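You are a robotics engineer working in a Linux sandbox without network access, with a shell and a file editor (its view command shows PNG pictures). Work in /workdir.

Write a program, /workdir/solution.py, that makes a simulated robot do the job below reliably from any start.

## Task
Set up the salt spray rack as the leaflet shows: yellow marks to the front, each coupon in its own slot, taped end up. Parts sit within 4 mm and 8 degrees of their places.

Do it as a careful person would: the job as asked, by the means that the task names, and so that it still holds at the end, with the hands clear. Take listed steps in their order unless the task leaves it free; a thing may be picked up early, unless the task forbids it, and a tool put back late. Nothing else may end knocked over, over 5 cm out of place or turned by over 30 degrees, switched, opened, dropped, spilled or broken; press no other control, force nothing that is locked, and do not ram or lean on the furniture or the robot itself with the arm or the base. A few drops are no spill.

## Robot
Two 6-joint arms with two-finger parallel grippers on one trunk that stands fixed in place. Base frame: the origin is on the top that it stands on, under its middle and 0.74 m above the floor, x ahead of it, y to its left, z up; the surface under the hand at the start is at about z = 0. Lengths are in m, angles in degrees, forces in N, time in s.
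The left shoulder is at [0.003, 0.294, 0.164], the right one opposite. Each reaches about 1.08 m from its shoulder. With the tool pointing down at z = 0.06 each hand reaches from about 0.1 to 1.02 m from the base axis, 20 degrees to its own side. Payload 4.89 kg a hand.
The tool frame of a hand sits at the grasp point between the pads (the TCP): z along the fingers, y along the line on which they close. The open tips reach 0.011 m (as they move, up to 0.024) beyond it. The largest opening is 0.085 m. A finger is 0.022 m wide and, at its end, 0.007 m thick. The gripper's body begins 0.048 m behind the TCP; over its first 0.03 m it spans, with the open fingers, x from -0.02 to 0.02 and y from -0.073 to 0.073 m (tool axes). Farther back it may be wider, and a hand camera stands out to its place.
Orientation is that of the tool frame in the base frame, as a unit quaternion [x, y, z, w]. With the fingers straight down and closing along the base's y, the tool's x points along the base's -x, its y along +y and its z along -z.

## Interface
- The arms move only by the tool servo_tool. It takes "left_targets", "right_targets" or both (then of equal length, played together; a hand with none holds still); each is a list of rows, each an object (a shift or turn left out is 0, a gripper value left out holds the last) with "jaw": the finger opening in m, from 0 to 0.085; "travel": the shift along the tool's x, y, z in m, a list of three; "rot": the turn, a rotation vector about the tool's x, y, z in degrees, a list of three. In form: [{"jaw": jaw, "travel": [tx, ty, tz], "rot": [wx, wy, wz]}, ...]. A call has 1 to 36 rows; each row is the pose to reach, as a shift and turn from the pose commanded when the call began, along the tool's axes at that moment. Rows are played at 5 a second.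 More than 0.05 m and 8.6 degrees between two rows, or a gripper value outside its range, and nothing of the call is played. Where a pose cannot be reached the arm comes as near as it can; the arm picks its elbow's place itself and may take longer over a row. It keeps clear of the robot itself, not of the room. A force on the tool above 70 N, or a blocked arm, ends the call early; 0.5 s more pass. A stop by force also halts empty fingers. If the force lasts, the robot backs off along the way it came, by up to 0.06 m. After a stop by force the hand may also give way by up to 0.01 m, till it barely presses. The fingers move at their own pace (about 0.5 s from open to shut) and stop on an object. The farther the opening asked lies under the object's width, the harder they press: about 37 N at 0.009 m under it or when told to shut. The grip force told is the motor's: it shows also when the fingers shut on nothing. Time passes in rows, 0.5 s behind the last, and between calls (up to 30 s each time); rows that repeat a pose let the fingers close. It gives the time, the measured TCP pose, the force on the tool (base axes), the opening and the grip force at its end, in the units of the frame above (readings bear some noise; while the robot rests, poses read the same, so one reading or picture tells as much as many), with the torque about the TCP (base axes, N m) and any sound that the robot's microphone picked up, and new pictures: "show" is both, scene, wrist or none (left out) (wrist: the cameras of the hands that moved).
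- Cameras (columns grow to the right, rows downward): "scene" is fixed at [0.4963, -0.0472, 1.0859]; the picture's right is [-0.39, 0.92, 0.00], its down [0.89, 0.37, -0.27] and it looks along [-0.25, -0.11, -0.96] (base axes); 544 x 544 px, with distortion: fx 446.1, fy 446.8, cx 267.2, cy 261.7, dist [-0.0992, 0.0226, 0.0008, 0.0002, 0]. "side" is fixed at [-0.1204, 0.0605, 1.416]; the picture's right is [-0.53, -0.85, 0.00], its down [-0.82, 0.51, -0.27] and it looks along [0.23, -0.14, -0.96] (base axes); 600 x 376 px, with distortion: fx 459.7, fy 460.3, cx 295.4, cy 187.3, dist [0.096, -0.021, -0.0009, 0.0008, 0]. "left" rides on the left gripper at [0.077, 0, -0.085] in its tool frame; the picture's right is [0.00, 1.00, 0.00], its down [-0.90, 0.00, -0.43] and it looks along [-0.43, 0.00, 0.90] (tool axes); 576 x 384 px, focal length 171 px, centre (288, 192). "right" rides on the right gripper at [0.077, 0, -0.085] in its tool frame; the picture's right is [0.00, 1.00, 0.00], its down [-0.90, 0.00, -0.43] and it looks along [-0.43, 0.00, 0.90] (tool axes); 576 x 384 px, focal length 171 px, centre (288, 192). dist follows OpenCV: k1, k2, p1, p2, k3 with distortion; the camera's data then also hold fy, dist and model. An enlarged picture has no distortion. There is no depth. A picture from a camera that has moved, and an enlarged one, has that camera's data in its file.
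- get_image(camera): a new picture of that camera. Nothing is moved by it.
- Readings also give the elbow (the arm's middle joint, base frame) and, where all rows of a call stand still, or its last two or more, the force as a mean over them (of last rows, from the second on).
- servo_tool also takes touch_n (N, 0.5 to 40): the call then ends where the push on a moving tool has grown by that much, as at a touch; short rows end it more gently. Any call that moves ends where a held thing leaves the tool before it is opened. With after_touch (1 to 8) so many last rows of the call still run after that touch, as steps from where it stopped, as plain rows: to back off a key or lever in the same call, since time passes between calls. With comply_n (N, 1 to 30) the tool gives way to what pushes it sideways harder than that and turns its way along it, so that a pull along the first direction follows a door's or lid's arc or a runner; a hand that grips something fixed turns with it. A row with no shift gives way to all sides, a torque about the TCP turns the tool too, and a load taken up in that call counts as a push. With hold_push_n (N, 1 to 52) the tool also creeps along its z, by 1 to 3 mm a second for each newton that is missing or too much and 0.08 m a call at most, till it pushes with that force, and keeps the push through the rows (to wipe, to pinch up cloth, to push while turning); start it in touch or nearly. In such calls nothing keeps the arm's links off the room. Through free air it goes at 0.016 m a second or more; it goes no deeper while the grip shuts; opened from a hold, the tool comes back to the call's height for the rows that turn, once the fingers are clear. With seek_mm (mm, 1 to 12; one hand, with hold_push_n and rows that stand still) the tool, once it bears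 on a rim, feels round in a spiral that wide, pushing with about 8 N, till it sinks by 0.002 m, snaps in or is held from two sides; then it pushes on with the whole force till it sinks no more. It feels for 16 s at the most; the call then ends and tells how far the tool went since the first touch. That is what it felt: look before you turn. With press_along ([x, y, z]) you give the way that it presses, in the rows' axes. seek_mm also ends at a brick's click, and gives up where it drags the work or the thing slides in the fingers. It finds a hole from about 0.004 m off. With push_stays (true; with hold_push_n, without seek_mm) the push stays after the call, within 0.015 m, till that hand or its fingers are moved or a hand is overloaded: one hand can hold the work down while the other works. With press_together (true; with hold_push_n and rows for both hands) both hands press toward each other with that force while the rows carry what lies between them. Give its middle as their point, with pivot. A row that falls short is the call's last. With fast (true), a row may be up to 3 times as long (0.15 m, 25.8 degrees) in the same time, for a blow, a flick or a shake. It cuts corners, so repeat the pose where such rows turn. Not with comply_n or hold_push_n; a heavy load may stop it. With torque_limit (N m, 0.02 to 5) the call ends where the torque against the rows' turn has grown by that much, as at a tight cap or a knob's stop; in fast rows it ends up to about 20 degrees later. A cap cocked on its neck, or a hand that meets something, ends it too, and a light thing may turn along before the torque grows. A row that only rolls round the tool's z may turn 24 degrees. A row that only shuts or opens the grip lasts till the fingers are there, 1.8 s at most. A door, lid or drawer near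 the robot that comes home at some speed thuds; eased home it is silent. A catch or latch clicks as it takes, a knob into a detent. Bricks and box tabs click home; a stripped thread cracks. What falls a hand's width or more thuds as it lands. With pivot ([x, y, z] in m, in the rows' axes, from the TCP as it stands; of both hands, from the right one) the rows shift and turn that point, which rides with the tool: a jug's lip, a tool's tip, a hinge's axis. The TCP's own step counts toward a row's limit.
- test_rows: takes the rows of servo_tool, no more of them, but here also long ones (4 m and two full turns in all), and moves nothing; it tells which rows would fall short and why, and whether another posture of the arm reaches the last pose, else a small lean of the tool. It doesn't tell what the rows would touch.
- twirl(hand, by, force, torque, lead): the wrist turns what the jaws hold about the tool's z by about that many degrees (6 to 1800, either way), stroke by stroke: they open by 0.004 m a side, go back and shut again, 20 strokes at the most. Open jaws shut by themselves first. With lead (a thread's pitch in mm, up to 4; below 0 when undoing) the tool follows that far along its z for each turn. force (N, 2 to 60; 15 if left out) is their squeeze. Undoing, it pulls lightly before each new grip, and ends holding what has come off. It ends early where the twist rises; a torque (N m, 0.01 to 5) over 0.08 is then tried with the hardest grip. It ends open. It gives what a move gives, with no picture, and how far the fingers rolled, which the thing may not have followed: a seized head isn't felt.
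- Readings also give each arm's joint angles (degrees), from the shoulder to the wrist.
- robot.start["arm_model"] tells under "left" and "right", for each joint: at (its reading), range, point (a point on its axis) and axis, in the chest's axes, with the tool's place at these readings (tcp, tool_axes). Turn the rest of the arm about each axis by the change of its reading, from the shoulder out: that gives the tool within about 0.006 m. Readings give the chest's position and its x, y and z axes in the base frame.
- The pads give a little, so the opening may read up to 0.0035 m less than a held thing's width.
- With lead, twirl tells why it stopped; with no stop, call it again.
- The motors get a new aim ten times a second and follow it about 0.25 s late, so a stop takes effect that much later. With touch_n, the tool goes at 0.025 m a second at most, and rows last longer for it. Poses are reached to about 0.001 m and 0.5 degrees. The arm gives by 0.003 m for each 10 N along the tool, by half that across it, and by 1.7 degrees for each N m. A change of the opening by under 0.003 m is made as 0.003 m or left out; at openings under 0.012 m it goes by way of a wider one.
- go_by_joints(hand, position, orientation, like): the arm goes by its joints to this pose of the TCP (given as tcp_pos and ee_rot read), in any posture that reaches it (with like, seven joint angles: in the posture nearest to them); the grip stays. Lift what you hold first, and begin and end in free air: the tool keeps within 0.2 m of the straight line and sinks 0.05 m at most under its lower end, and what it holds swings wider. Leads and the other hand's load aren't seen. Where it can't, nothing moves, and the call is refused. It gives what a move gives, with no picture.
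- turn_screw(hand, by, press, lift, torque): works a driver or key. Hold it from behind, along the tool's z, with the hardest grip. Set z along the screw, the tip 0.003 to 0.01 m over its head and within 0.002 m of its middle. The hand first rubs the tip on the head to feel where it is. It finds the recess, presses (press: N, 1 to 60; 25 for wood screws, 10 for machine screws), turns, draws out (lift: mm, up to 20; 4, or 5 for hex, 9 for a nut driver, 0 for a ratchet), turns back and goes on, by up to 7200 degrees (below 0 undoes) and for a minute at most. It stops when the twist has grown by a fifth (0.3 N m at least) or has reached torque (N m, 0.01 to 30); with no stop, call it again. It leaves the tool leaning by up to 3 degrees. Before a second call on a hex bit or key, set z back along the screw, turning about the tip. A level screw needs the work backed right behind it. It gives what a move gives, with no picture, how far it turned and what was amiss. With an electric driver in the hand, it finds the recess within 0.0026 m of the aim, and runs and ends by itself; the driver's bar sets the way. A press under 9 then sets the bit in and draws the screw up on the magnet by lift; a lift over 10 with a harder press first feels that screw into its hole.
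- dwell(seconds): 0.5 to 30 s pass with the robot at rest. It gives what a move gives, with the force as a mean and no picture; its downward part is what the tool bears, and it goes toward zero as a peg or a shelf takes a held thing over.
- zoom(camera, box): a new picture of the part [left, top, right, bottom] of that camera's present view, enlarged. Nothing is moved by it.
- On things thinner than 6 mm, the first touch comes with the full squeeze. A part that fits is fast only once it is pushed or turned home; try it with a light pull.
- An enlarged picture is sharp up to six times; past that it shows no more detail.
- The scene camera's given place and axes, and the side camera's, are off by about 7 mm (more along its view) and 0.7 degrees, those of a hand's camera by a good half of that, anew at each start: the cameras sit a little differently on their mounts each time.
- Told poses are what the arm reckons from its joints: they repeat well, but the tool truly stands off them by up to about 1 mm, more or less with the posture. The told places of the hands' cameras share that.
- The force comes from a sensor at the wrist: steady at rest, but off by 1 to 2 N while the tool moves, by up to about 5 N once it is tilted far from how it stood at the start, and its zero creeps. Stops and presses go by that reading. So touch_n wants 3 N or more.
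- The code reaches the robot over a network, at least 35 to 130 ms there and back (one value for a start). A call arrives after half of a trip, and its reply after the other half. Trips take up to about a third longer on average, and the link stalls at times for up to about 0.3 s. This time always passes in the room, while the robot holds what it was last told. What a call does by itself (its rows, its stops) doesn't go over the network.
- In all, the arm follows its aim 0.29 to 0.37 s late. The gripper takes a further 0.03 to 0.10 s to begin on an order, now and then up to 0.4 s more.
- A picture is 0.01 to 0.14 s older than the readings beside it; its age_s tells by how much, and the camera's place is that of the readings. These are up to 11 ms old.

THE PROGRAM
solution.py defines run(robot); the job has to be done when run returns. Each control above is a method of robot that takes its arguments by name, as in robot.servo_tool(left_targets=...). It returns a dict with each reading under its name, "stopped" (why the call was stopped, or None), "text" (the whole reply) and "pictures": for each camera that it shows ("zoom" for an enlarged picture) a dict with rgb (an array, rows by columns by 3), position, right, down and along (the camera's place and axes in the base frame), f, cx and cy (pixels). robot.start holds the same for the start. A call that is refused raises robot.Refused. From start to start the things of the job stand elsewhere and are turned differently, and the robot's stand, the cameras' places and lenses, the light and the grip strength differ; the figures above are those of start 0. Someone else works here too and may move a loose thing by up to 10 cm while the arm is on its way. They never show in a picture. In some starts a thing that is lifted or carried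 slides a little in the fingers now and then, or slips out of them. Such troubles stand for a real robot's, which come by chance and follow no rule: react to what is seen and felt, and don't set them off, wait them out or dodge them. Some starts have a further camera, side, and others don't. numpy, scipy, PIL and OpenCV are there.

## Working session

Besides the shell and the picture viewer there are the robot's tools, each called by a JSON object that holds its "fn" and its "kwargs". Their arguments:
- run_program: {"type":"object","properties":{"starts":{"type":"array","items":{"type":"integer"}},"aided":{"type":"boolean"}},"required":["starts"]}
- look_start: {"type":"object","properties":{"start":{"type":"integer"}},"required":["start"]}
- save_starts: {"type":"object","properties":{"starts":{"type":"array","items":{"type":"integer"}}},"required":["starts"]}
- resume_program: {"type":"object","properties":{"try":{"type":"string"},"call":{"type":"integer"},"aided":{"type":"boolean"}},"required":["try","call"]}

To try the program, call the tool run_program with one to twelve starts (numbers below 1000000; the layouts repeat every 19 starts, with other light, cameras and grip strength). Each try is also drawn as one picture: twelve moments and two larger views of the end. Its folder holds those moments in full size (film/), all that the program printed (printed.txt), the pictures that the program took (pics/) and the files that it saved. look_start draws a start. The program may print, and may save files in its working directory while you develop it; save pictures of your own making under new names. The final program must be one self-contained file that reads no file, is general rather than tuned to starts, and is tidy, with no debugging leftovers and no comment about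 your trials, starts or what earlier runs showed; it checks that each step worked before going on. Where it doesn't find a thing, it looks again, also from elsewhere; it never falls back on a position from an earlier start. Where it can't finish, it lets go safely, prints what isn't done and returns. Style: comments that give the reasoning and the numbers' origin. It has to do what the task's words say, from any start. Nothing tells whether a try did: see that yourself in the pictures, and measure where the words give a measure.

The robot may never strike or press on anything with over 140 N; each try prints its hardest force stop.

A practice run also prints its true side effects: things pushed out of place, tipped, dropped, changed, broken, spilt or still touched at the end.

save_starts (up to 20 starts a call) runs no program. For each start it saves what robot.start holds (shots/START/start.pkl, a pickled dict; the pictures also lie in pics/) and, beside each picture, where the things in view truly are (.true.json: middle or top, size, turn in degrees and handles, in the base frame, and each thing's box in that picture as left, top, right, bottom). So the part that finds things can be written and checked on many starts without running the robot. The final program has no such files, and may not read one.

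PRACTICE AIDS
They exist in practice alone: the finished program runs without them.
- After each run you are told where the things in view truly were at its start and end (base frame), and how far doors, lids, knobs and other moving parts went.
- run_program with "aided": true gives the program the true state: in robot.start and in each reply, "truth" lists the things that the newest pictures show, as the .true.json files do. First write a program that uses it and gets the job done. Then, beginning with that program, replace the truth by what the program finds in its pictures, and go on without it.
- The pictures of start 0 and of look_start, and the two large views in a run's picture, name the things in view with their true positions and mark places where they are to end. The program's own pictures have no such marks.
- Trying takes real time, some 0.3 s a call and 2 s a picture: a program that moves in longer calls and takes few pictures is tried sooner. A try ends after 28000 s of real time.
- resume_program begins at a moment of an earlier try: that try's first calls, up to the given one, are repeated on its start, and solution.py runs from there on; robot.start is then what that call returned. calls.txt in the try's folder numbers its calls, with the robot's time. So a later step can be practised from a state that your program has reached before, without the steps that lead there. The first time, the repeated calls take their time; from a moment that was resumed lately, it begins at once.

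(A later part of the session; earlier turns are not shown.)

View /workdir/v/a.png

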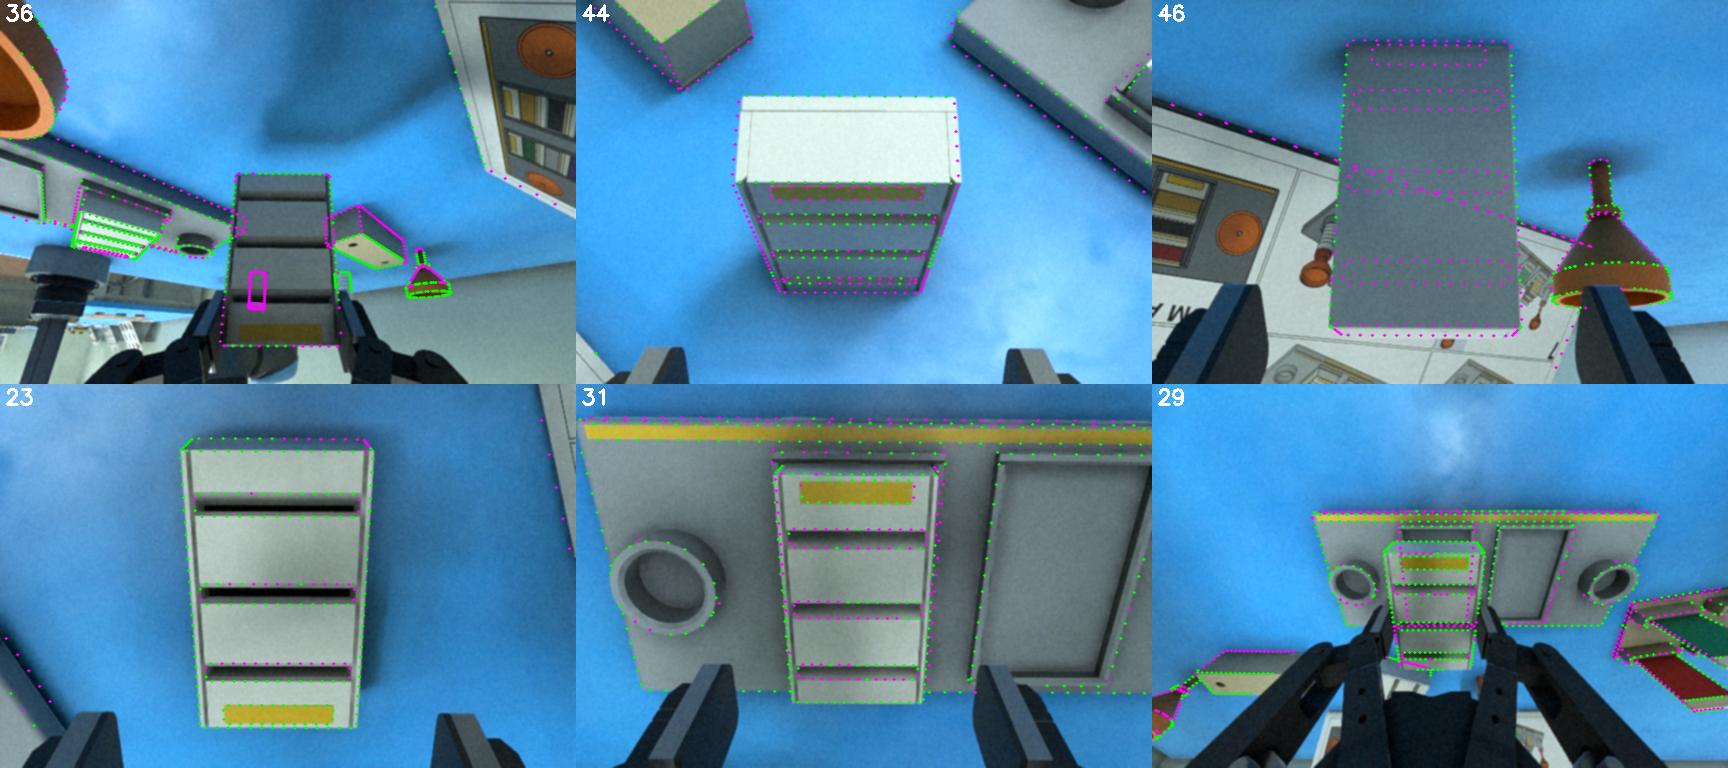

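```bash
cd /workdir && ls && wc -l src/*.py && cat mk.sh && cat src/10_geom.py src/20_kin.py src/30_solids.py
```

```text
E12r.pkl
aid1.py
chk.py
chk2.py
chk3.py
chk4.py
dev.py
devtail.py
e1.py
e1fit.pkl
e2.py
exp_common.py
f2.py
f3.py
f4.py
fake.py
feas.py
fitdims.py
looks_tmp.py
mk.sh
mont.py
paints.pkl
pics
runs
see.py
shots
solution.py
src
src_old
start0
t1.py
t10.py
t11.py
t12.py
t13.py
t14.py
t15.py
t2.py
t3.py
t4.py
t5.py
t6.py
t7.py
t8.py
t9.pkl
t9.py
tab.py
tables.pkl
v
vd.py
why.py
   86 src/10_geom.py
   73 src/20_kin.py
  131 src/30_solids.py
   44 src/33_paints.py
   83 src/35_looks.py
  139 src/40_parts.py
   74 src/50_arms.py
  135 src/55_plan.py
  230 src/60_views.py
  100 src/65_search.py
  137 src/70_scene.py
  157 src/75_body.py
  126 src/80_planner.py
  338 src/90_job.py
 1853 total
#!/bin/bash
# mk.sh [extra files]: builds solution.py
cd /workdir && cat src/*.py "$@" > solution.py && python3 -c "import ast;ast.parse(open('solution.py').read())" && wc -l solution.py
from collections import Counter, namedtuple
from contextlib import suppress
from functools import cached_property

import cv2
import numpy as np
from scipy.optimize import linear_sum_assignment
from scipy.spatial.transform import Rotation

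# ------------------------------------------------------------------ poses
# A pose is a 4 x 4 matrix; lengths are in m, angles in degrees.


def pose(p=(0, 0, 0), R=None):
    T = np.eye(4)
    T[:3, 3] = p
    if R is not None:
        T[:3, :3] = R
    return T


def shift(x=0.0, y=0.0, z=0.0):
    return pose((x, y, z))


def turn(axis, angle):
    return pose(R=Rotation.from_euler(axis, angle, degrees=True).as_matrix())


def flat(x, y, yaw, z=0.0):
    """The pose of something that stands upright."""
    return shift(x, y, z) @ turn("z", yaw)


def small(v):
    """The pose for a shift v[:3] and a rotation vector v[3:] (radians)."""
    return pose(v[:3], cv2.Rodrigues(np.asarray(v[3:6], float))[0])


def inv(T):
    return pose(-T[:3, :3].T @ T[:3, 3], T[:3, :3].T)


def apply(T, P):
    return np.asarray(P, float) @ T[:3, :3].T + T[:3, 3]


def rotvec(T):
    return Rotation.from_matrix(T[:3, :3]).as_rotvec(degrees=True)


def yaw_of(T):
    return np.degrees(np.arctan2(T[1, 0], T[0, 0]))


def norm(v):
    return np.linalg.norm(v, axis=-1)


def unit(v):
    v = np.asarray(v, float)
    return v / np.maximum(norm(v), 1e-12)[..., None]


def angle(a, b):
    return np.degrees(np.arccos(np.clip(unit(a) @ unit(b), -1, 1)))


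def gap(A, B):
    """How far apart two poses are: (m, degrees)."""
    return norm(A[:3, 3] - B[:3, 3]), norm(rotvec(inv(A) @ B))


def between(A, B, t):
    R = Rotation.from_rotvec(t * rotvec(inv(A) @ B), degrees=True).as_matrix()
    return pose(A[:3, 3] + t * (B[:3, 3] - A[:3, 3]), A[:3, :3] @ R)


def frame(p, z, x):
    """The pose at p with this z axis and the x axis as near to x as can be."""
    z = unit(z)
    x = unit(np.asarray(x, float) - z * (z @ np.asarray(x, float)))
    return pose(p, np.column_stack([x, np.cross(z, x), z]))


DOWN = turn("y", 180)  # the tool's fingers straight down


# ------------------------------------------------------------------ the arms
# Link lengths are those of robot.start["arm_model"] with its joints turned to
# zero. The left arm is the mirror image of the right one. q holds the six
# moving joints (the third of the seven readings is always 0).
HANDS = ("left", "right")
MIRROR = {"left": np.array([1.0, -1.0, 1.0]), "right": np.ones(3)}
ARM_FOOT = np.array([0.06, -0.42, 0.164])
UPPER, FORE, ASIDE, WRIST, TOOL = 0.425, 0.392, 0.134, 0.100, 0.242
# The joints' ranges less a few degrees; the fifth also keeps off its two
# singular postures (0 and 180) and the elbow off the stretched one.
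Q_LOW = np.array([-160.0, -90.0, 14.0, -60.0, 15.0, -171.0])
Q_HIGH = np.array([160.0, 105.0, 161.0, 265.0, 165.0, 171.0])
UP = np.array([0.0, 0.0, 1.0])


def other(hand):
    return "left" if hand == "right" else "right"


def skeleton(hand, Q):
    """For rows of joint angles: the tool poses and the links' axes as capsules."""
    q1, q2, q3, q4, q5, q6 = np.radians(np.atleast_2d(Q)).T[:, :, None]
    u = np.cos(q1) * [1, 0, 0] + np.sin(q1) * [0, 1, 0]
    a = np.cross(UP, u)
    elbow = ARM_FOOT + UPPER * (np.sin(q2) * u + np.cos(q2) * UP)
    wrist = elbow + FORE * (np.sin(q2 + q3) * u + np.cos(q2 + q3) * UP)
    pitch = q2 + q3 - q4
    link = np.cos(pitch) * u - np.sin(pitch) * UP
    z = np.cos(q5) * a + np.sin(q5) * np.cross(a, link)
    x = -np.cos(q6) * link - np.sin(q6) * np.cross(z, link)
    hub = wrist + ASIDE * a + WRIST * link
    ends = np.stack([
        ARM_FOOT - 0.10 * UP + 0 * a, ARM_FOOT + 0.02 * UP + 0 * a,  # foot
        ARM_FOOT + 0 * a, ARM_FOOT + 0.155 * a,                      # shoulder
        ARM_FOOT + 0.138 * a, elbow + 0.138 * a,                     # upper arm
        elbow + 0.155 * a, elbow + 0.02 * a,                         # elbow
        elbow + 0.007 * a, wrist + 0.007 * a,                        # forearm
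        wrist - 0.02 * a, wrist + ASIDE * a,                         # wrist 1
        wrist + ASIDE * a - 0.03 * link, hub,                        # wrist 2
        hub - 0.03 * z, hub + 0.10 * z], 1)                          # wrist 3
    m = MIRROR[hand]
    T = np.zeros((len(u), 4, 4))
    T[:, :3, 0], T[:, :3, 2], T[:, :3, 3], T[:, 3, 3] = x * m, z * m, (hub + TOOL * z) * m, 1
    T[:, :3, 1] = np.cross(T[:, :3, 2], T[:, :3, 0])
    return T, (ends * m).reshape(len(u), -1, 2, 3)


LINK_RADII = np.array([0.070, 0.064, 0.054, 0.062, 0.043, 0.044, 0.044, 0.042])


def solve_arm(hand, T):
    """Joint angles (elbow up, as at the start) for tool poses; NaN where there are none."""
    T = np.reshape(T, (-1, 4, 4))
    m = MIRROR[hand]
    x, z = T[:, :3, 0] * m, T[:, :3, 2] * m
    hub = T[:, :3, 3] * m - TOOL * z - ARM_FOOT
    with np.errstate(invalid="ignore", divide="ignore"):
        q1 = np.arctan2(hub[:, 1], hub[:, 0]) - np.arcsin(ASIDE / np.hypot(hub[:, 0], hub[:, 1]))
        u = np.stack([np.cos(q1), np.sin(q1), 0 * q1], 1)
        a = np.cross(UP, u)
        q5 = np.arccos(np.clip(np.sum(z * a, 1), -1, 1))
        link = unit(np.cross(z, a))
        pitch = np.arctan2(-link[:, 2], np.sum(link * u, 1))
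        wrist = hub - WRIST * link
        r, h = np.sum(wrist * u, 1), wrist[:, 2]
        q3 = np.arccos((r * r + h * h - UPPER ** 2 - FORE ** 2) / (2 * UPPER * FORE))
        q2 = np.arctan2(r, h) - np.arctan2(FORE * np.sin(q3), UPPER + FORE * np.cos(q3))
        q6 = np.arctan2(-np.sum(x * np.cross(z, link), 1), -np.sum(x * link, 1))
    Q = np.degrees(np.stack([q1, q2, q3, q2 + q3 - pitch, q5, q6], 1))
    Q[~np.all((Q >= Q_LOW) & (Q <= Q_HIGH), 1)] = np.nan
    return Q


# ------------------------------------------------------------------ solids
class Solid:
    """A box or an upright cylinder about the pose T, grown all round by `skin`."""

    def __init__(self, T, half, skin=0.0, round_=False):
        self.T, self.half, self.skin, self.round = T, np.asarray(half, float), skin, round_
        self.reach = np.abs(T[:3, :3]) @ self.half + skin

    def moved(self, T, skin=0.0):
        return Solid(T @ self.T, self.half, self.skin + skin, self.round)

    def distance(self, P):
        d = np.abs((P - self.T[:3, 3]) @ self.T[:3, :3])
        if self.round:
            d = np.stack([np.hypot(d[..., 0], d[..., 1]), d[..., 2]], -1) - self.half[1:]
        else:
            d = d - self.half
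        return norm(np.maximum(d, 0)) + np.minimum(d.max(-1), 0) - self.skin

    def blocks(self, eye, P):
        """Which of the sight lines from `eye` to the points P pass through the solid."""
        a = (eye - self.T[:3, 3]) @ self.T[:3, :3]
        d = (P - eye) @ self.T[:3, :3] + 1e-12
        h = self.half + self.skin
        t = (np.stack([-h, h])[:, None] - a) / d
        near, far = t.min(0), t.max(0)
        if self.round:
            A, B = np.sum(d[:, :2] ** 2, 1), d[:, :2] @ a[:2]
            root = B * B - A * (a[:2] @ a[:2] - h[0] ** 2)
            s = np.sqrt(np.maximum(root, 0))
            near[:, 0], far[:, 0] = (-B - s) / A, np.where(root > 0, (-B + s) / A, -1)
        return np.maximum(near.max(1), 0) < np.minimum(far.min(1), 1)


def box(x0, x1, y0, y1, z0, z1, skin=0.0):
    return Solid(shift((x0 + x1) / 2, (y0 + y1) / 2, (z0 + z1) / 2),
                 ((x1 - x0) / 2, (y1 - y0) / 2, (z1 - z0) / 2), skin)


def drum(r, z0, z1, x=0.0, y=0.0):
    return Solid(shift(x, y, (z0 + z1) / 2), (r, r, (z1 - z0) / 2), round_=True)


def rod(a, b, r):
    a, b = np.asarray(a, float), np.asarray(b, float)
    T = frame((a + b) / 2, b - a + 1e-9, (0.6, 0.7, 0.123))
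    return Solid(T, (0, 0, norm(b - a) / 2), r, round_=True)


FAR = 0.05  # clearances are not told apart beyond this


def clearance(solids, P, r):
    """The least gap between the solids and spheres (P: n x m x 3, radii r), for each of the n."""
    r = np.broadcast_to(r, P.shape[:2])
    least = np.full(P.shape[:2], FAR)
    low, high = (P - r[..., None]).min(0) - FAR, (P + r[..., None]).max(0) + FAR
    for s in solids:
        m = np.all((s.T[:3, 3] + s.reach > low) & (s.T[:3, 3] - s.reach < high), 1)
        if m.any():
            least[:, m] = np.minimum(least[:, m], s.distance(P[:, m]) - r[:, m])
    return least.min(1)


# ------------------------------------------------------------------ the robot's body
# The camera mast between the arms (foot, plate, pole, head), measured in pictures.
MAST = [drum(0.048, 0, 0.08), box(-0.118, 0.078, -0.028, 0.028, 0.07, 0.112),
        rod((-0.005, 0, 0.10), (-0.155, 0, 0.75), 0.024), box(-0.19, -0.05, -0.10, 0.10, 0.75, 0.97)]
FOOT = {hand: drum(0.078, 0, 0.10, *(ARM_FOOT * MIRROR[hand])[:2]) for hand in HANDS}
OPEN = 0.085


def tip_reach(jaw):
    """How far the tips stand beyond the TCP: they swing on links 57.5 mm long."""
    return np.sqrt(0.0575 ** 2 - (0.037 - (OPEN - jaw) / 2) ** 2) - 0.033


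def hand_spheres(jaw):
    """The gripper as spheres (x, y, z, r in the tool frame); the first PADS are the fingers."""
    w, t = jaw / 2, tip_reach(jaw)
    knuckle = np.array([w + 0.024, t - 0.052])
    corner = np.array([np.interp(jaw, [0, 0.032, OPEN], v)
                       for v in ([0.052, 0.058, 0.062], [-0.062, -0.070, -0.084])])
    side = [(x, w + 0.0036, t - 0.0036, 0.0036) for x in (-0.0078, 0, 0.0078)]
    side += [(x, w + 0.0068, t - z, 0.0068) for x in (-0.005, 0.005)
             for z in (0.012, 0.019, 0.026, 0.033)]
    pads = [(x, s * y, z, r) for s in (-1, 1) for x, y, z, r in side]
    side = [(x, w + y, t - z, 0.008) for x in (-0.0065, 0.0065)
            for y, z in ((0.008, 0.043), (0.016, 0.051), (0.024, 0.051))]
    side += [(0, *(knuckle + k * (corner - knuckle)), 0.015) for k in (0.3, 0.65, 1)]
    side += [(x, 0.013 + k * (w - 0.006), -0.078 + k * (t + 0.032), 0.008)
             for x in (-0.012, 0.012) for k in (0.5, 0.75)]
    side += [(0, 0.015, -0.068, 0.022), (0, 0.028, -0.088, 0.022),   # palm
             (-0.041, 0.008, -0.094, 0.019), (-0.041, 0.008, -0.110, 0.019)]  # box at its back
    rest = [(x, s * y, z, r) for s in (-1, 1) for x, y, z, r in side]
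    rest += [(0, 0, -0.128, 0.044), (0.052, 0, -0.114, 0.012), (0.081, 0, -0.098, 0.024)]  # camera
    return np.array(pads + rest)


PADS = 22
# The links that move, as spheres strung along their capsules.
_STRUNG = [(i, t) for i, n in enumerate((0, 5, 12, 5, 14, 6, 5, 5)) for t in np.linspace(0, 1, n)]
LINK_OF, ALONG = np.array([i for i, _ in _STRUNG]), np.array([t for _, t in _STRUNG])


def link_spheres(links):
    a, b = links[:, LINK_OF, 0], links[:, LINK_OF, 1]
    return a + ALONG[:, None] * (b - a), LINK_RADII[LINK_OF]


def carried(T, spheres):
    return spheres[:, :3] @ T[:, :3, :3].transpose(0, 2, 1) + T[:, None, :3, 3], spheres[:, 3]


def to_links(links, which, P, r):
    """The least gap between spheres and some links of the same arm, posture by posture."""
    least = np.full(len(P), FAR)
    for i in which:
        a, d = links[:, i, :1], links[:, i, 1:] - links[:, i, :1]
        t = np.clip(np.sum((P - a) * d, -1) / np.sum(d * d, -1), 0, 1)
        least = np.minimum(least, (norm(P - a - t[..., None] * d) - r).min(1) - LINK_RADII[i])
    return least


def arm_solids(hand, q, spheres, skin=0.0):
    """An arm with its gripper, as an obstacle for the other arm or for a camera."""
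    T, links = skeleton(hand, q)
    solids = [rod(a, b, r + skin) for (a, b), r in zip(links[0], LINK_RADII)]
    return solids + [Solid(T[0] @ shift(*s[:3]), (0, 0, 0), s[3] + skin, True) for s in spheres]
```

```bash
cd /workdir && cat src/33_paints.py src/35_looks.py src/40_parts.py
```

```text
# ------------------------------------------------------------------ colours
# A colour is log(red / green), log(blue / green) and log(brightness) after white balance.
# Each paint is a few clusters (middle, spread) measured in pictures: its own colour,
# and that of faces which mirror the blue table.
PAINTS = {
    "table": [((-0.76, 0.34, 4.7), (0.11, 0.045, 0.3)), ((-0.53, 0.29, 4.95), (0.07, 0.035, 0.2))],
    "grey": [((-0.07, 0.03, 4.6), (0.045, 0.04, 0.35))],
    "white": [((-0.04, -0.02, 5.0), (0.045, 0.04, 0.25)), ((-0.18, 0.12, 4.7), (0.06, 0.05, 0.23))],
    "shade": [((-0.04, -0.03, 4.2), (0.045, 0.04, 0.45))],
    "beige": [((0.03, -0.17, 4.5), (0.045, 0.05, 0.38))],
    "tape": [((-0.01, -0.15, 4.9), (0.045, 0.045, 0.25)), ((-0.07, -0.08, 4.65), (0.05, 0.045, 0.2)),
             ((-0.17, -0.02, 4.3), (0.06, 0.05, 0.17))],
    "yellow": [((0.14, -0.8, 4.75), (0.06, 0.2, 0.22))],
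    "orange": [((0.63, -0.83, 3.95), (0.1, 0.18, 0.36)), ((0.35, -0.3, 4.3), (0.09, 0.12, 0.3))],
    "cap": [((0.73, -0.18, 4.0), (0.14, 0.09, 0.36))],
    "clear": [((-0.42, 0.24, 4.83), (0.08, 0.045, 0.2)), ((-0.2, 0.11, 4.83), (0.08, 0.05, 0.25))],
    "red": [((0.7, -0.1, 3.95), (0.15, 0.12, 0.3))],
    "purple": [((0.16, 0.6, 4.1), (0.08, 0.13, 0.3))],
    "black": [((-0.27, 0.19, 3.6), (0.1, 0.07, 0.2)), ((-0.04, -0.04, 3.6), (0.06, 0.08, 0.2)),
              ((-0.65, 0.32, 3.4), (0.1, 0.06, 0.17))],
    "nickel": [((-0.3, 0.19, 4.5), (0.1, 0.06, 0.2)), ((-0.02, -0.07, 4.6), (0.05, 0.06, 0.25)),
               ((-0.62, 0.32, 4.45), (0.07, 0.03, 0.07))],
    "brass": [((0.21, -0.95, 4.15), (0.06, 0.2, 0.3)), ((-0.1, -0.54, 4.05), (0.09, 0.08, 0.22)),
              ((-0.42, -0.6, 4.1), (0.08, 0.06, 0.2))],
    "green": [((-0.66, -0.23, 3.95), (0.17, 0.09, 0.3))],
}
PAINT_NAMES = list(PAINTS)


def colour(rgb):
    v = np.log(rgb + 10.0)
    return np.stack([v[..., 0] - v[..., 1], v[..., 2] - v[..., 1], v.mean(-1)], -1)


def likeness_table():
    """For each paint, how well each of 64^3 colours goes with it (1 to 0; a half at 3 spreads)."""
    c = colour(np.stack(np.meshgrid(*[np.arange(64) * 4 + 2.0] * 3, indexing="ij"), -1).reshape(-1, 3))
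    off = [np.min([norm((c - mean) / spread) for mean, spread in paint], 0) for paint in PAINTS.values()]
    return (1 / (1 + (np.array(off) / 3) ** 6)).astype(np.float32)


LIKENESS = likeness_table()


# ------------------------------------------------------------------ how things look
class Block:
    """A painted convex piece of a thing: a box, or a cone about z with radii `foot` and `top`.

    A block without height is a mark on the one under it."""

    def __init__(self, solid, paint, foot=None):
        self.solid, self.paint = solid, paint
        x, y, z = solid.half
        if solid.round:
            a = np.radians(np.arange(0, 360, 6))
            top = x * np.column_stack([np.cos(a), np.sin(a)])
            low = top * (1 if foot is None else foot / x)
            self.solid = Solid(solid.T, (low[0, 0], low[0, 0], z), round_=True)
        else:
            low = top = np.array([(x, y), (-x, y), (-x, -y), (x, -y)])
        self.low, self.top = (apply(solid.T, np.insert(c, 2, h, 1)) for c, h in ((low, -z), (top, z)))
        self.axis, self.mark = solid.T[:3, 2], z == 0

    def edges(self):
        """Each edge's ends, the normals of its two faces, and whether it only shows in outline."""
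        low, top = self.low, self.top
        low2, top2 = np.roll(low, -1, 0), np.roll(top, -1, 0)
        up = np.tile(self.axis, (len(top), 1))
        if self.mark:
            return [(top, top2, up, 0 * up, False)]
        side = unit(np.cross(top2 - top, top - low))
        return [(top, top2, up, side, False), (low, low2, side, -up, False),
                (top, low, side, np.roll(side, 1, 0), self.solid.round)]

    def triangles(self):
        low, top = self.low, self.top
        low2, top2 = np.roll(low, -1, 0), np.roll(top, -1, 0)
        faces = [(top, top2, 0 * top + top.mean(0)), (low2, low, 0 * low + low.mean(0)),
                 (low, low2, top2), (low, top2, top)]
        return np.hstack(faces[:1] if self.mark else faces)


class Look:
    """Points on a thing's edges, `spacing` apart, and points spread over its faces."""

    def __init__(self, spacing, *blocks):
        self.blocks = blocks
        self.corners = np.vstack([(b.low, b.top)[i] for b in blocks for i in (0, 1)])
        self.centre = (self.corners.min(0) + self.corners.max(0)) / 2
        self.size = norm(self.corners - self.centre).max()
        rng = np.random.default_rng(0)
        rims, spots = [], []
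        for i, block in enumerate(blocks):
            for A, B, N1, N2, smooth in block.edges():
                for j, (a, b, n1, n2) in enumerate(zip(A, B, N1, N2)):
                    n = norm(b - a) / spacing
                    n = round(n) if n > 1 else int((j + 1) * n) - int(j * n)
                    rims += [(*(a + (k + 0.5) / n * (b - a)), *unit(b - a), *n1, *n2, smooth, i) for k in range(n)]
            a, b, c = block.triangles()
            N = np.cross(b - a, c - a) / 2
            area = norm(N).sum()
            # Small blocks get more than their share of points: they tell the most.
            n = int(70 * np.sqrt(area) / self.size) + 1
            t = np.searchsorted(np.cumsum(norm(N)), (np.arange(n) + 0.5) / n * area)
            P = np.einsum("nk,knx->nx", rng.dirichlet((1, 1, 1), n), [a[t], b[t], c[t]])
            bare = np.all([o.solid.distance(P) > (0.0015 if o.mark else -0.0002)
                           for o in blocks if o is not block] + [np.ones(n, bool)], 0)
            spots += [(*p, *normal, i) for p, normal in zip(P[bare], unit(N[t][bare]))]
        rims, spots = np.array(rims), rng.permutation(spots)
        paints = np.array([PAINT_NAMES.index(b.paint) for b in blocks])
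        self.rim, self.tangent, self.normal1, self.normal2 = np.split(rims[:, :12], 4, 1)
        self.smooth, self.rim_paint = rims[:, 12] > 0, paints[rims[:, 13].astype(int)]
        self.spot, self.spot_normal = spots[:, :3], spots[:, 3:6]
        self.spot_paint = paints[spots[:, 6].astype(int)]
        self.solids = [b.solid.moved(np.eye(4), -0.0001) for b in blocks if not b.mark]

    def outline(self, eye):
        """The edge points that face the eye, and which of them are creases between two faces in view."""
        ray = eye - self.rim
        first, second = np.sum(self.normal1 * ray, 1) > 0, np.sum(self.normal2 * ray, 1) > 0
        crease = first & second
        i = np.flatnonzero((first | second) & ~(crease & self.smooth))
        # The edges run anticlockwise round their first face.
        outward = np.where(first[:, None], np.cross(self.tangent, self.normal1), np.cross(self.normal2, self.tangent))
        return i, outward[i], crease[i]


# ------------------------------------------------------------------ the things
# Sizes were measured in close pictures. Each thing's frame has its origin in the
# middle of its foot and z up; the front of base and comb (yellow mark) is -y.
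PLAY = 0.01  # the jaws open this much wider than what they are to hold


class Grasp:
    """The tool's pose in a part's frame, for pads that reach `depth` past the origin of F.

    The jaws close along F's y. `pitch` leans the hand about that line, away from
    F's z. To `skim` is to go on down until the fingertips touch what the part lies on."""

    def __init__(self, F, width, pitch, depth, cost=0.0, skim=False):
        self.T = F @ turn("y", pitch) @ DOWN @ shift(z=depth - tip_reach(width))
        self.width, self.cost, self.skim = width, cost + abs(pitch) / 30, skim

    def suits(self, solids):
        """Whether the open hand can come in without meeting the part itself."""
        path = np.array([self.T @ shift(z=-d) for d in (0, 0.01, 0.02, 0.04)])
        return clearance(solids, *carried(path, hand_spheres(min(self.width + PLAY, OPEN)))).min() > 0.002


def corner_grasp(F, width, pitch, cost=0.0, skim=False):
    """A grasp that puts the pads' lowest corner level with F's origin (they are 22 mm wide)."""
    p = np.radians(pitch)
    return Grasp(F @ shift(z=0.004 * np.cos(p) + 0.011 * abs(np.sin(p))), width, pitch, 0.004, cost, skim)


class Kind:
    """`spheres` are its shape while it is carried, `alike` the turns about z that leave
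    it the same, and `rests` the ways in which it can be put down on the table."""

    def __init__(self, name, look, solids=None, spheres=(), grasps=(), alike=(0,), rests=()):
        self.name, self.look, self.solids = name, look, solids or look.solids
        self.spheres, self.grasps = np.array(spheres), sorted(grasps, key=lambda g: g.cost)
        self.grasps = [grasp for grasp in self.grasps if grasp.suits(self.solids)]
        self.alike = np.array([turn("z", a) for a in alike])
        self.round = len(alike) > 2
        self.rests = [shift(z=-apply(T, look.corners)[:, 2].min()) @ T for T in rests]


class Thing:
    """T is where it was last seen; unless `known`, it may be somewhere else by now."""

    def __init__(self, kind):
        self.kind, self.name, self.look = kind, kind.name, kind.look
        self.T, self.known = None, False

    def solids(self):
        return [s.moved(self.T) for s in self.kind.solids]

    def middle(self):
        return apply(self.T, self.look.centre)

    def points(self):
        return apply(self.T, self.look.spot[:40])


def painted(paint, *solids):
    return [Block(s, paint) for s in solids]


POCKET_X, SOCKET_X, PLATE_Z = 0.044, 0.125, 0.018
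_POCKETS = [box(x - 0.0335, x + 0.0335, -0.0545, 0.0545, 0.016, 0.025) for x in (-POCKET_X, POCKET_X)]
_SOCKETS = [drum(0.0215, 0.016, 0.034, x) for x in (-SOCKET_X, SOCKET_X)]
# The plate's edges are rounded, so its outline is a little smaller than the plate.
BASE = Kind("base", Look(0.008, *painted("grey", box(-0.1546, 0.1546, -0.0646, 0.0646, 0, 0.0172), *_POCKETS, *_SOCKETS),
                         Block(box(-0.1505, 0.1505, -0.0634, -0.0576, 0.0183, 0.0183), "yellow")),
            [box(-0.155, 0.155, -0.065, 0.065, 0, PLATE_Z), *_POCKETS, *_SOCKETS])
HOLDERS, HOLDER_DEPTH = [shift(x, y, 0.004) for x in (-0.082, 0, 0.082) for y in (-0.034, 0.034)], 0.016
STAND = Kind("stand", Look(0.008, *painted("beige", box(-0.115, 0.115, -0.05, 0.05, 0, 0.004), *[
    box(-0.0312, 0.0312, -0.0073, 0.0073, -0.001, 0.0158).moved(T) for T in HOLDERS])))
REST = Kind("rest", Look(0.006, Block(box(-0.065, 0.065, -0.022, 0.022, 0, 0.034), "beige")))
# The leaflet leans back by 30 degrees over its foot plate and prop.
_SHEET = shift(0, -0.0965, 0.003) @ turn("x", -30)
LEAFLET = Kind("leaflet", Look(0.012, Block(box(-0.21, 0.21, 0, 0.002, 0, 0.3).moved(_SHEET), "white")),
               [box(-0.21, 0.21, 0, 0.05, 0, 0.3, 0.001).moved(_SHEET),
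                box(-0.21, 0.21, -0.097, 0.097, 0, 0.004, 0.001), box(-0.21, 0.21, 0.02, 0.097, 0, 0.2, 0.001)])

ALL_ROUND = range(-165, 181, 15)
ACROSS = [turn("z", 90), turn("z", -90)]
# A comb is held across its width, the pads 3.5 mm over the pocket's rim. The other grasps
# are for one that has tumbled, which is stood on its end and then taken anew.
COMB = Kind(
    "comb",
    Look(0.004, Block(box(-0.029, 0.029, -0.05, 0.05, 0, 0.026), "white"),
         Block(box(-0.02, 0.02, -0.048, -0.04, 0.0263, 0.0263), "yellow"),
         *painted("shade", *[box(-0.0256, 0.0256, y, y + 0.0073, 0.026, 0.026) for y in (-0.03, 0, 0.03)])),
    spheres=[(x, y, 0.013, 0.015) for x in (-0.017, 0.017) for y in (-0.038, -0.013, 0.013, 0.038)],
    grasps=[corner_grasp(shift(0, y, 0.0105) @ F, 0.058, pitch, abs(y) / 0.015)
            for y in (0, -0.015, 0.015, -0.03, 0.03) for F in ACROSS for pitch in range(-45, 46, 15)]
    + [Grasp(shift(0, y, 0.013) @ F, 0.058, pitch, 0.004, 3)
       for y in (-0.03, 0.03) for F in ACROSS for pitch in ALL_ROUND if abs(pitch) >= 45]
    + [Grasp(shift(0, y, 0.013) @ turn("x", a), 0.026, pitch, 0.01, 5)
       for y in (-0.025, 0.025) for a in (-90, 90) for pitch in ALL_ROUND],
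    rests=[turn("x", a) for a in (0, 90, -90)])

# A coupon is held by its edges, else by the tape, so that its test faces stay clean.
# One that lies flat is skimmed off by its edges or its ends.
_COUPON_GRASPS = (
    [Grasp(shift(z=0.059) @ ACROSS[0], 0.05, pitch, 0.014) for pitch in range(-80, 81, 10)]
    + [Grasp(shift(z=0.067) @ ACROSS[0], 0.05, pitch, 0.008, 1) for pitch in range(-80, 81, 10)]
    + [Grasp(shift(x, 0, 0.067), 0.0035, pitch, 0.008, 4 + abs(x) / 0.012)
       for x in (0, -0.014, 0.014) for pitch in range(-60, 61, 15)]
    + [corner_grasp(shift(0, -0.002, z) @ turn("x", 90) @ F, 0.05, pitch, cost, True)
       for z, cost in ((0.056, 4), (0.038, 5), (0.018, 7)) for F in ACROSS for pitch in range(-45, 46, 15)]
    + [corner_grasp(shift(x, -0.002, 0.0375) @ turn("x", 90) @ turn("z", a), 0.075, pitch, 8, True)
       for x in (0, -0.015, 0.015) for a in (0, 180) for pitch in (-30, 0, 30)])
COUPONS = [Kind(
    paint,
    Look(0.004, Block(box(-0.02485, 0.02485, -0.0015, 0.0015, 0, 0.067), paint),
         Block(box(-0.0251, 0.0251, -0.00176, 0.00176, 0.066, 0.0752), "tape")),
    [box(-0.025, 0.025, -0.0015, 0.0015, 0, 0.075)],
    [(x, 0, z, 0.005) for x in (-0.021, -0.007, 0.007, 0.021) for z in (0.004, 0.02, 0.037, 0.054, 0.071)],
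    _COUPON_GRASPS, (0, 180), [turn("x", 90)]) for paint in ("red", "purple", "black", "nickel", "brass", "green")]

# Leaning 20 to 55 degrees, the hand's camera would see a collector end on, which tells little.
COLLECTOR = Kind(
    "collector", Look(0.004, Block(drum(0.016, 0, 0.0674), "clear"), Block(drum(0.0156, 0.0673, 0.0744), "cap")),
    [drum(0.016, 0, 0.075)], [(0, 0, z, 0.018) for z in (0.014, 0.03, 0.046, 0.062)],
    [Grasp(shift(z=0.058), 0.032, pitch, 0.014, 20 < pitch < 55) for pitch in range(-45, 46, 15)]
    + [Grasp(shift(z=z), 0.032, pitch, 0.007, cost + (20 < pitch < 55))
       for z, cost in ((0.056, 1), (0.038, 2), (0.016, 3)) for pitch in ALL_ROUND],
    range(0, 360, 15), [np.eye(4), turn("x", 90)])

# A funnel is held by the band under its rim, or by the spout if it lies mouth down.
# Lying on band and spout, its axis is 68 degrees from upright.
FUNNEL = Kind(
    "funnel",
    Look(0.004, Block(drum(0.028, 0.03, 0.06), "orange", foot=0.006),
         *painted("orange", drum(0.028, 0.06, 0.072), drum(0.009, 0.0265, 0.03), drum(0.005, 0, 0.029))),
    [drum(0.028, 0.057, 0.072), drum(0.023, 0.049, 0.057), drum(0.017, 0.04, 0.049),
     drum(0.011, 0.027, 0.04), drum(0.005, 0, 0.03)],
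    [(0, 0, 0.005, 0.006), (0, 0, 0.022, 0.01), (0, 0, 0.058, 0.031)],
    [Grasp(shift(z=0.066), 0.056, pitch, 0.012) for pitch in ALL_ROUND]
    + [Grasp(shift(z=0.012), 0.01, pitch, 0.003, 4) for pitch in ALL_ROUND if abs(pitch) >= 60],
    range(0, 360, 15), [turn("x", 68)])
```

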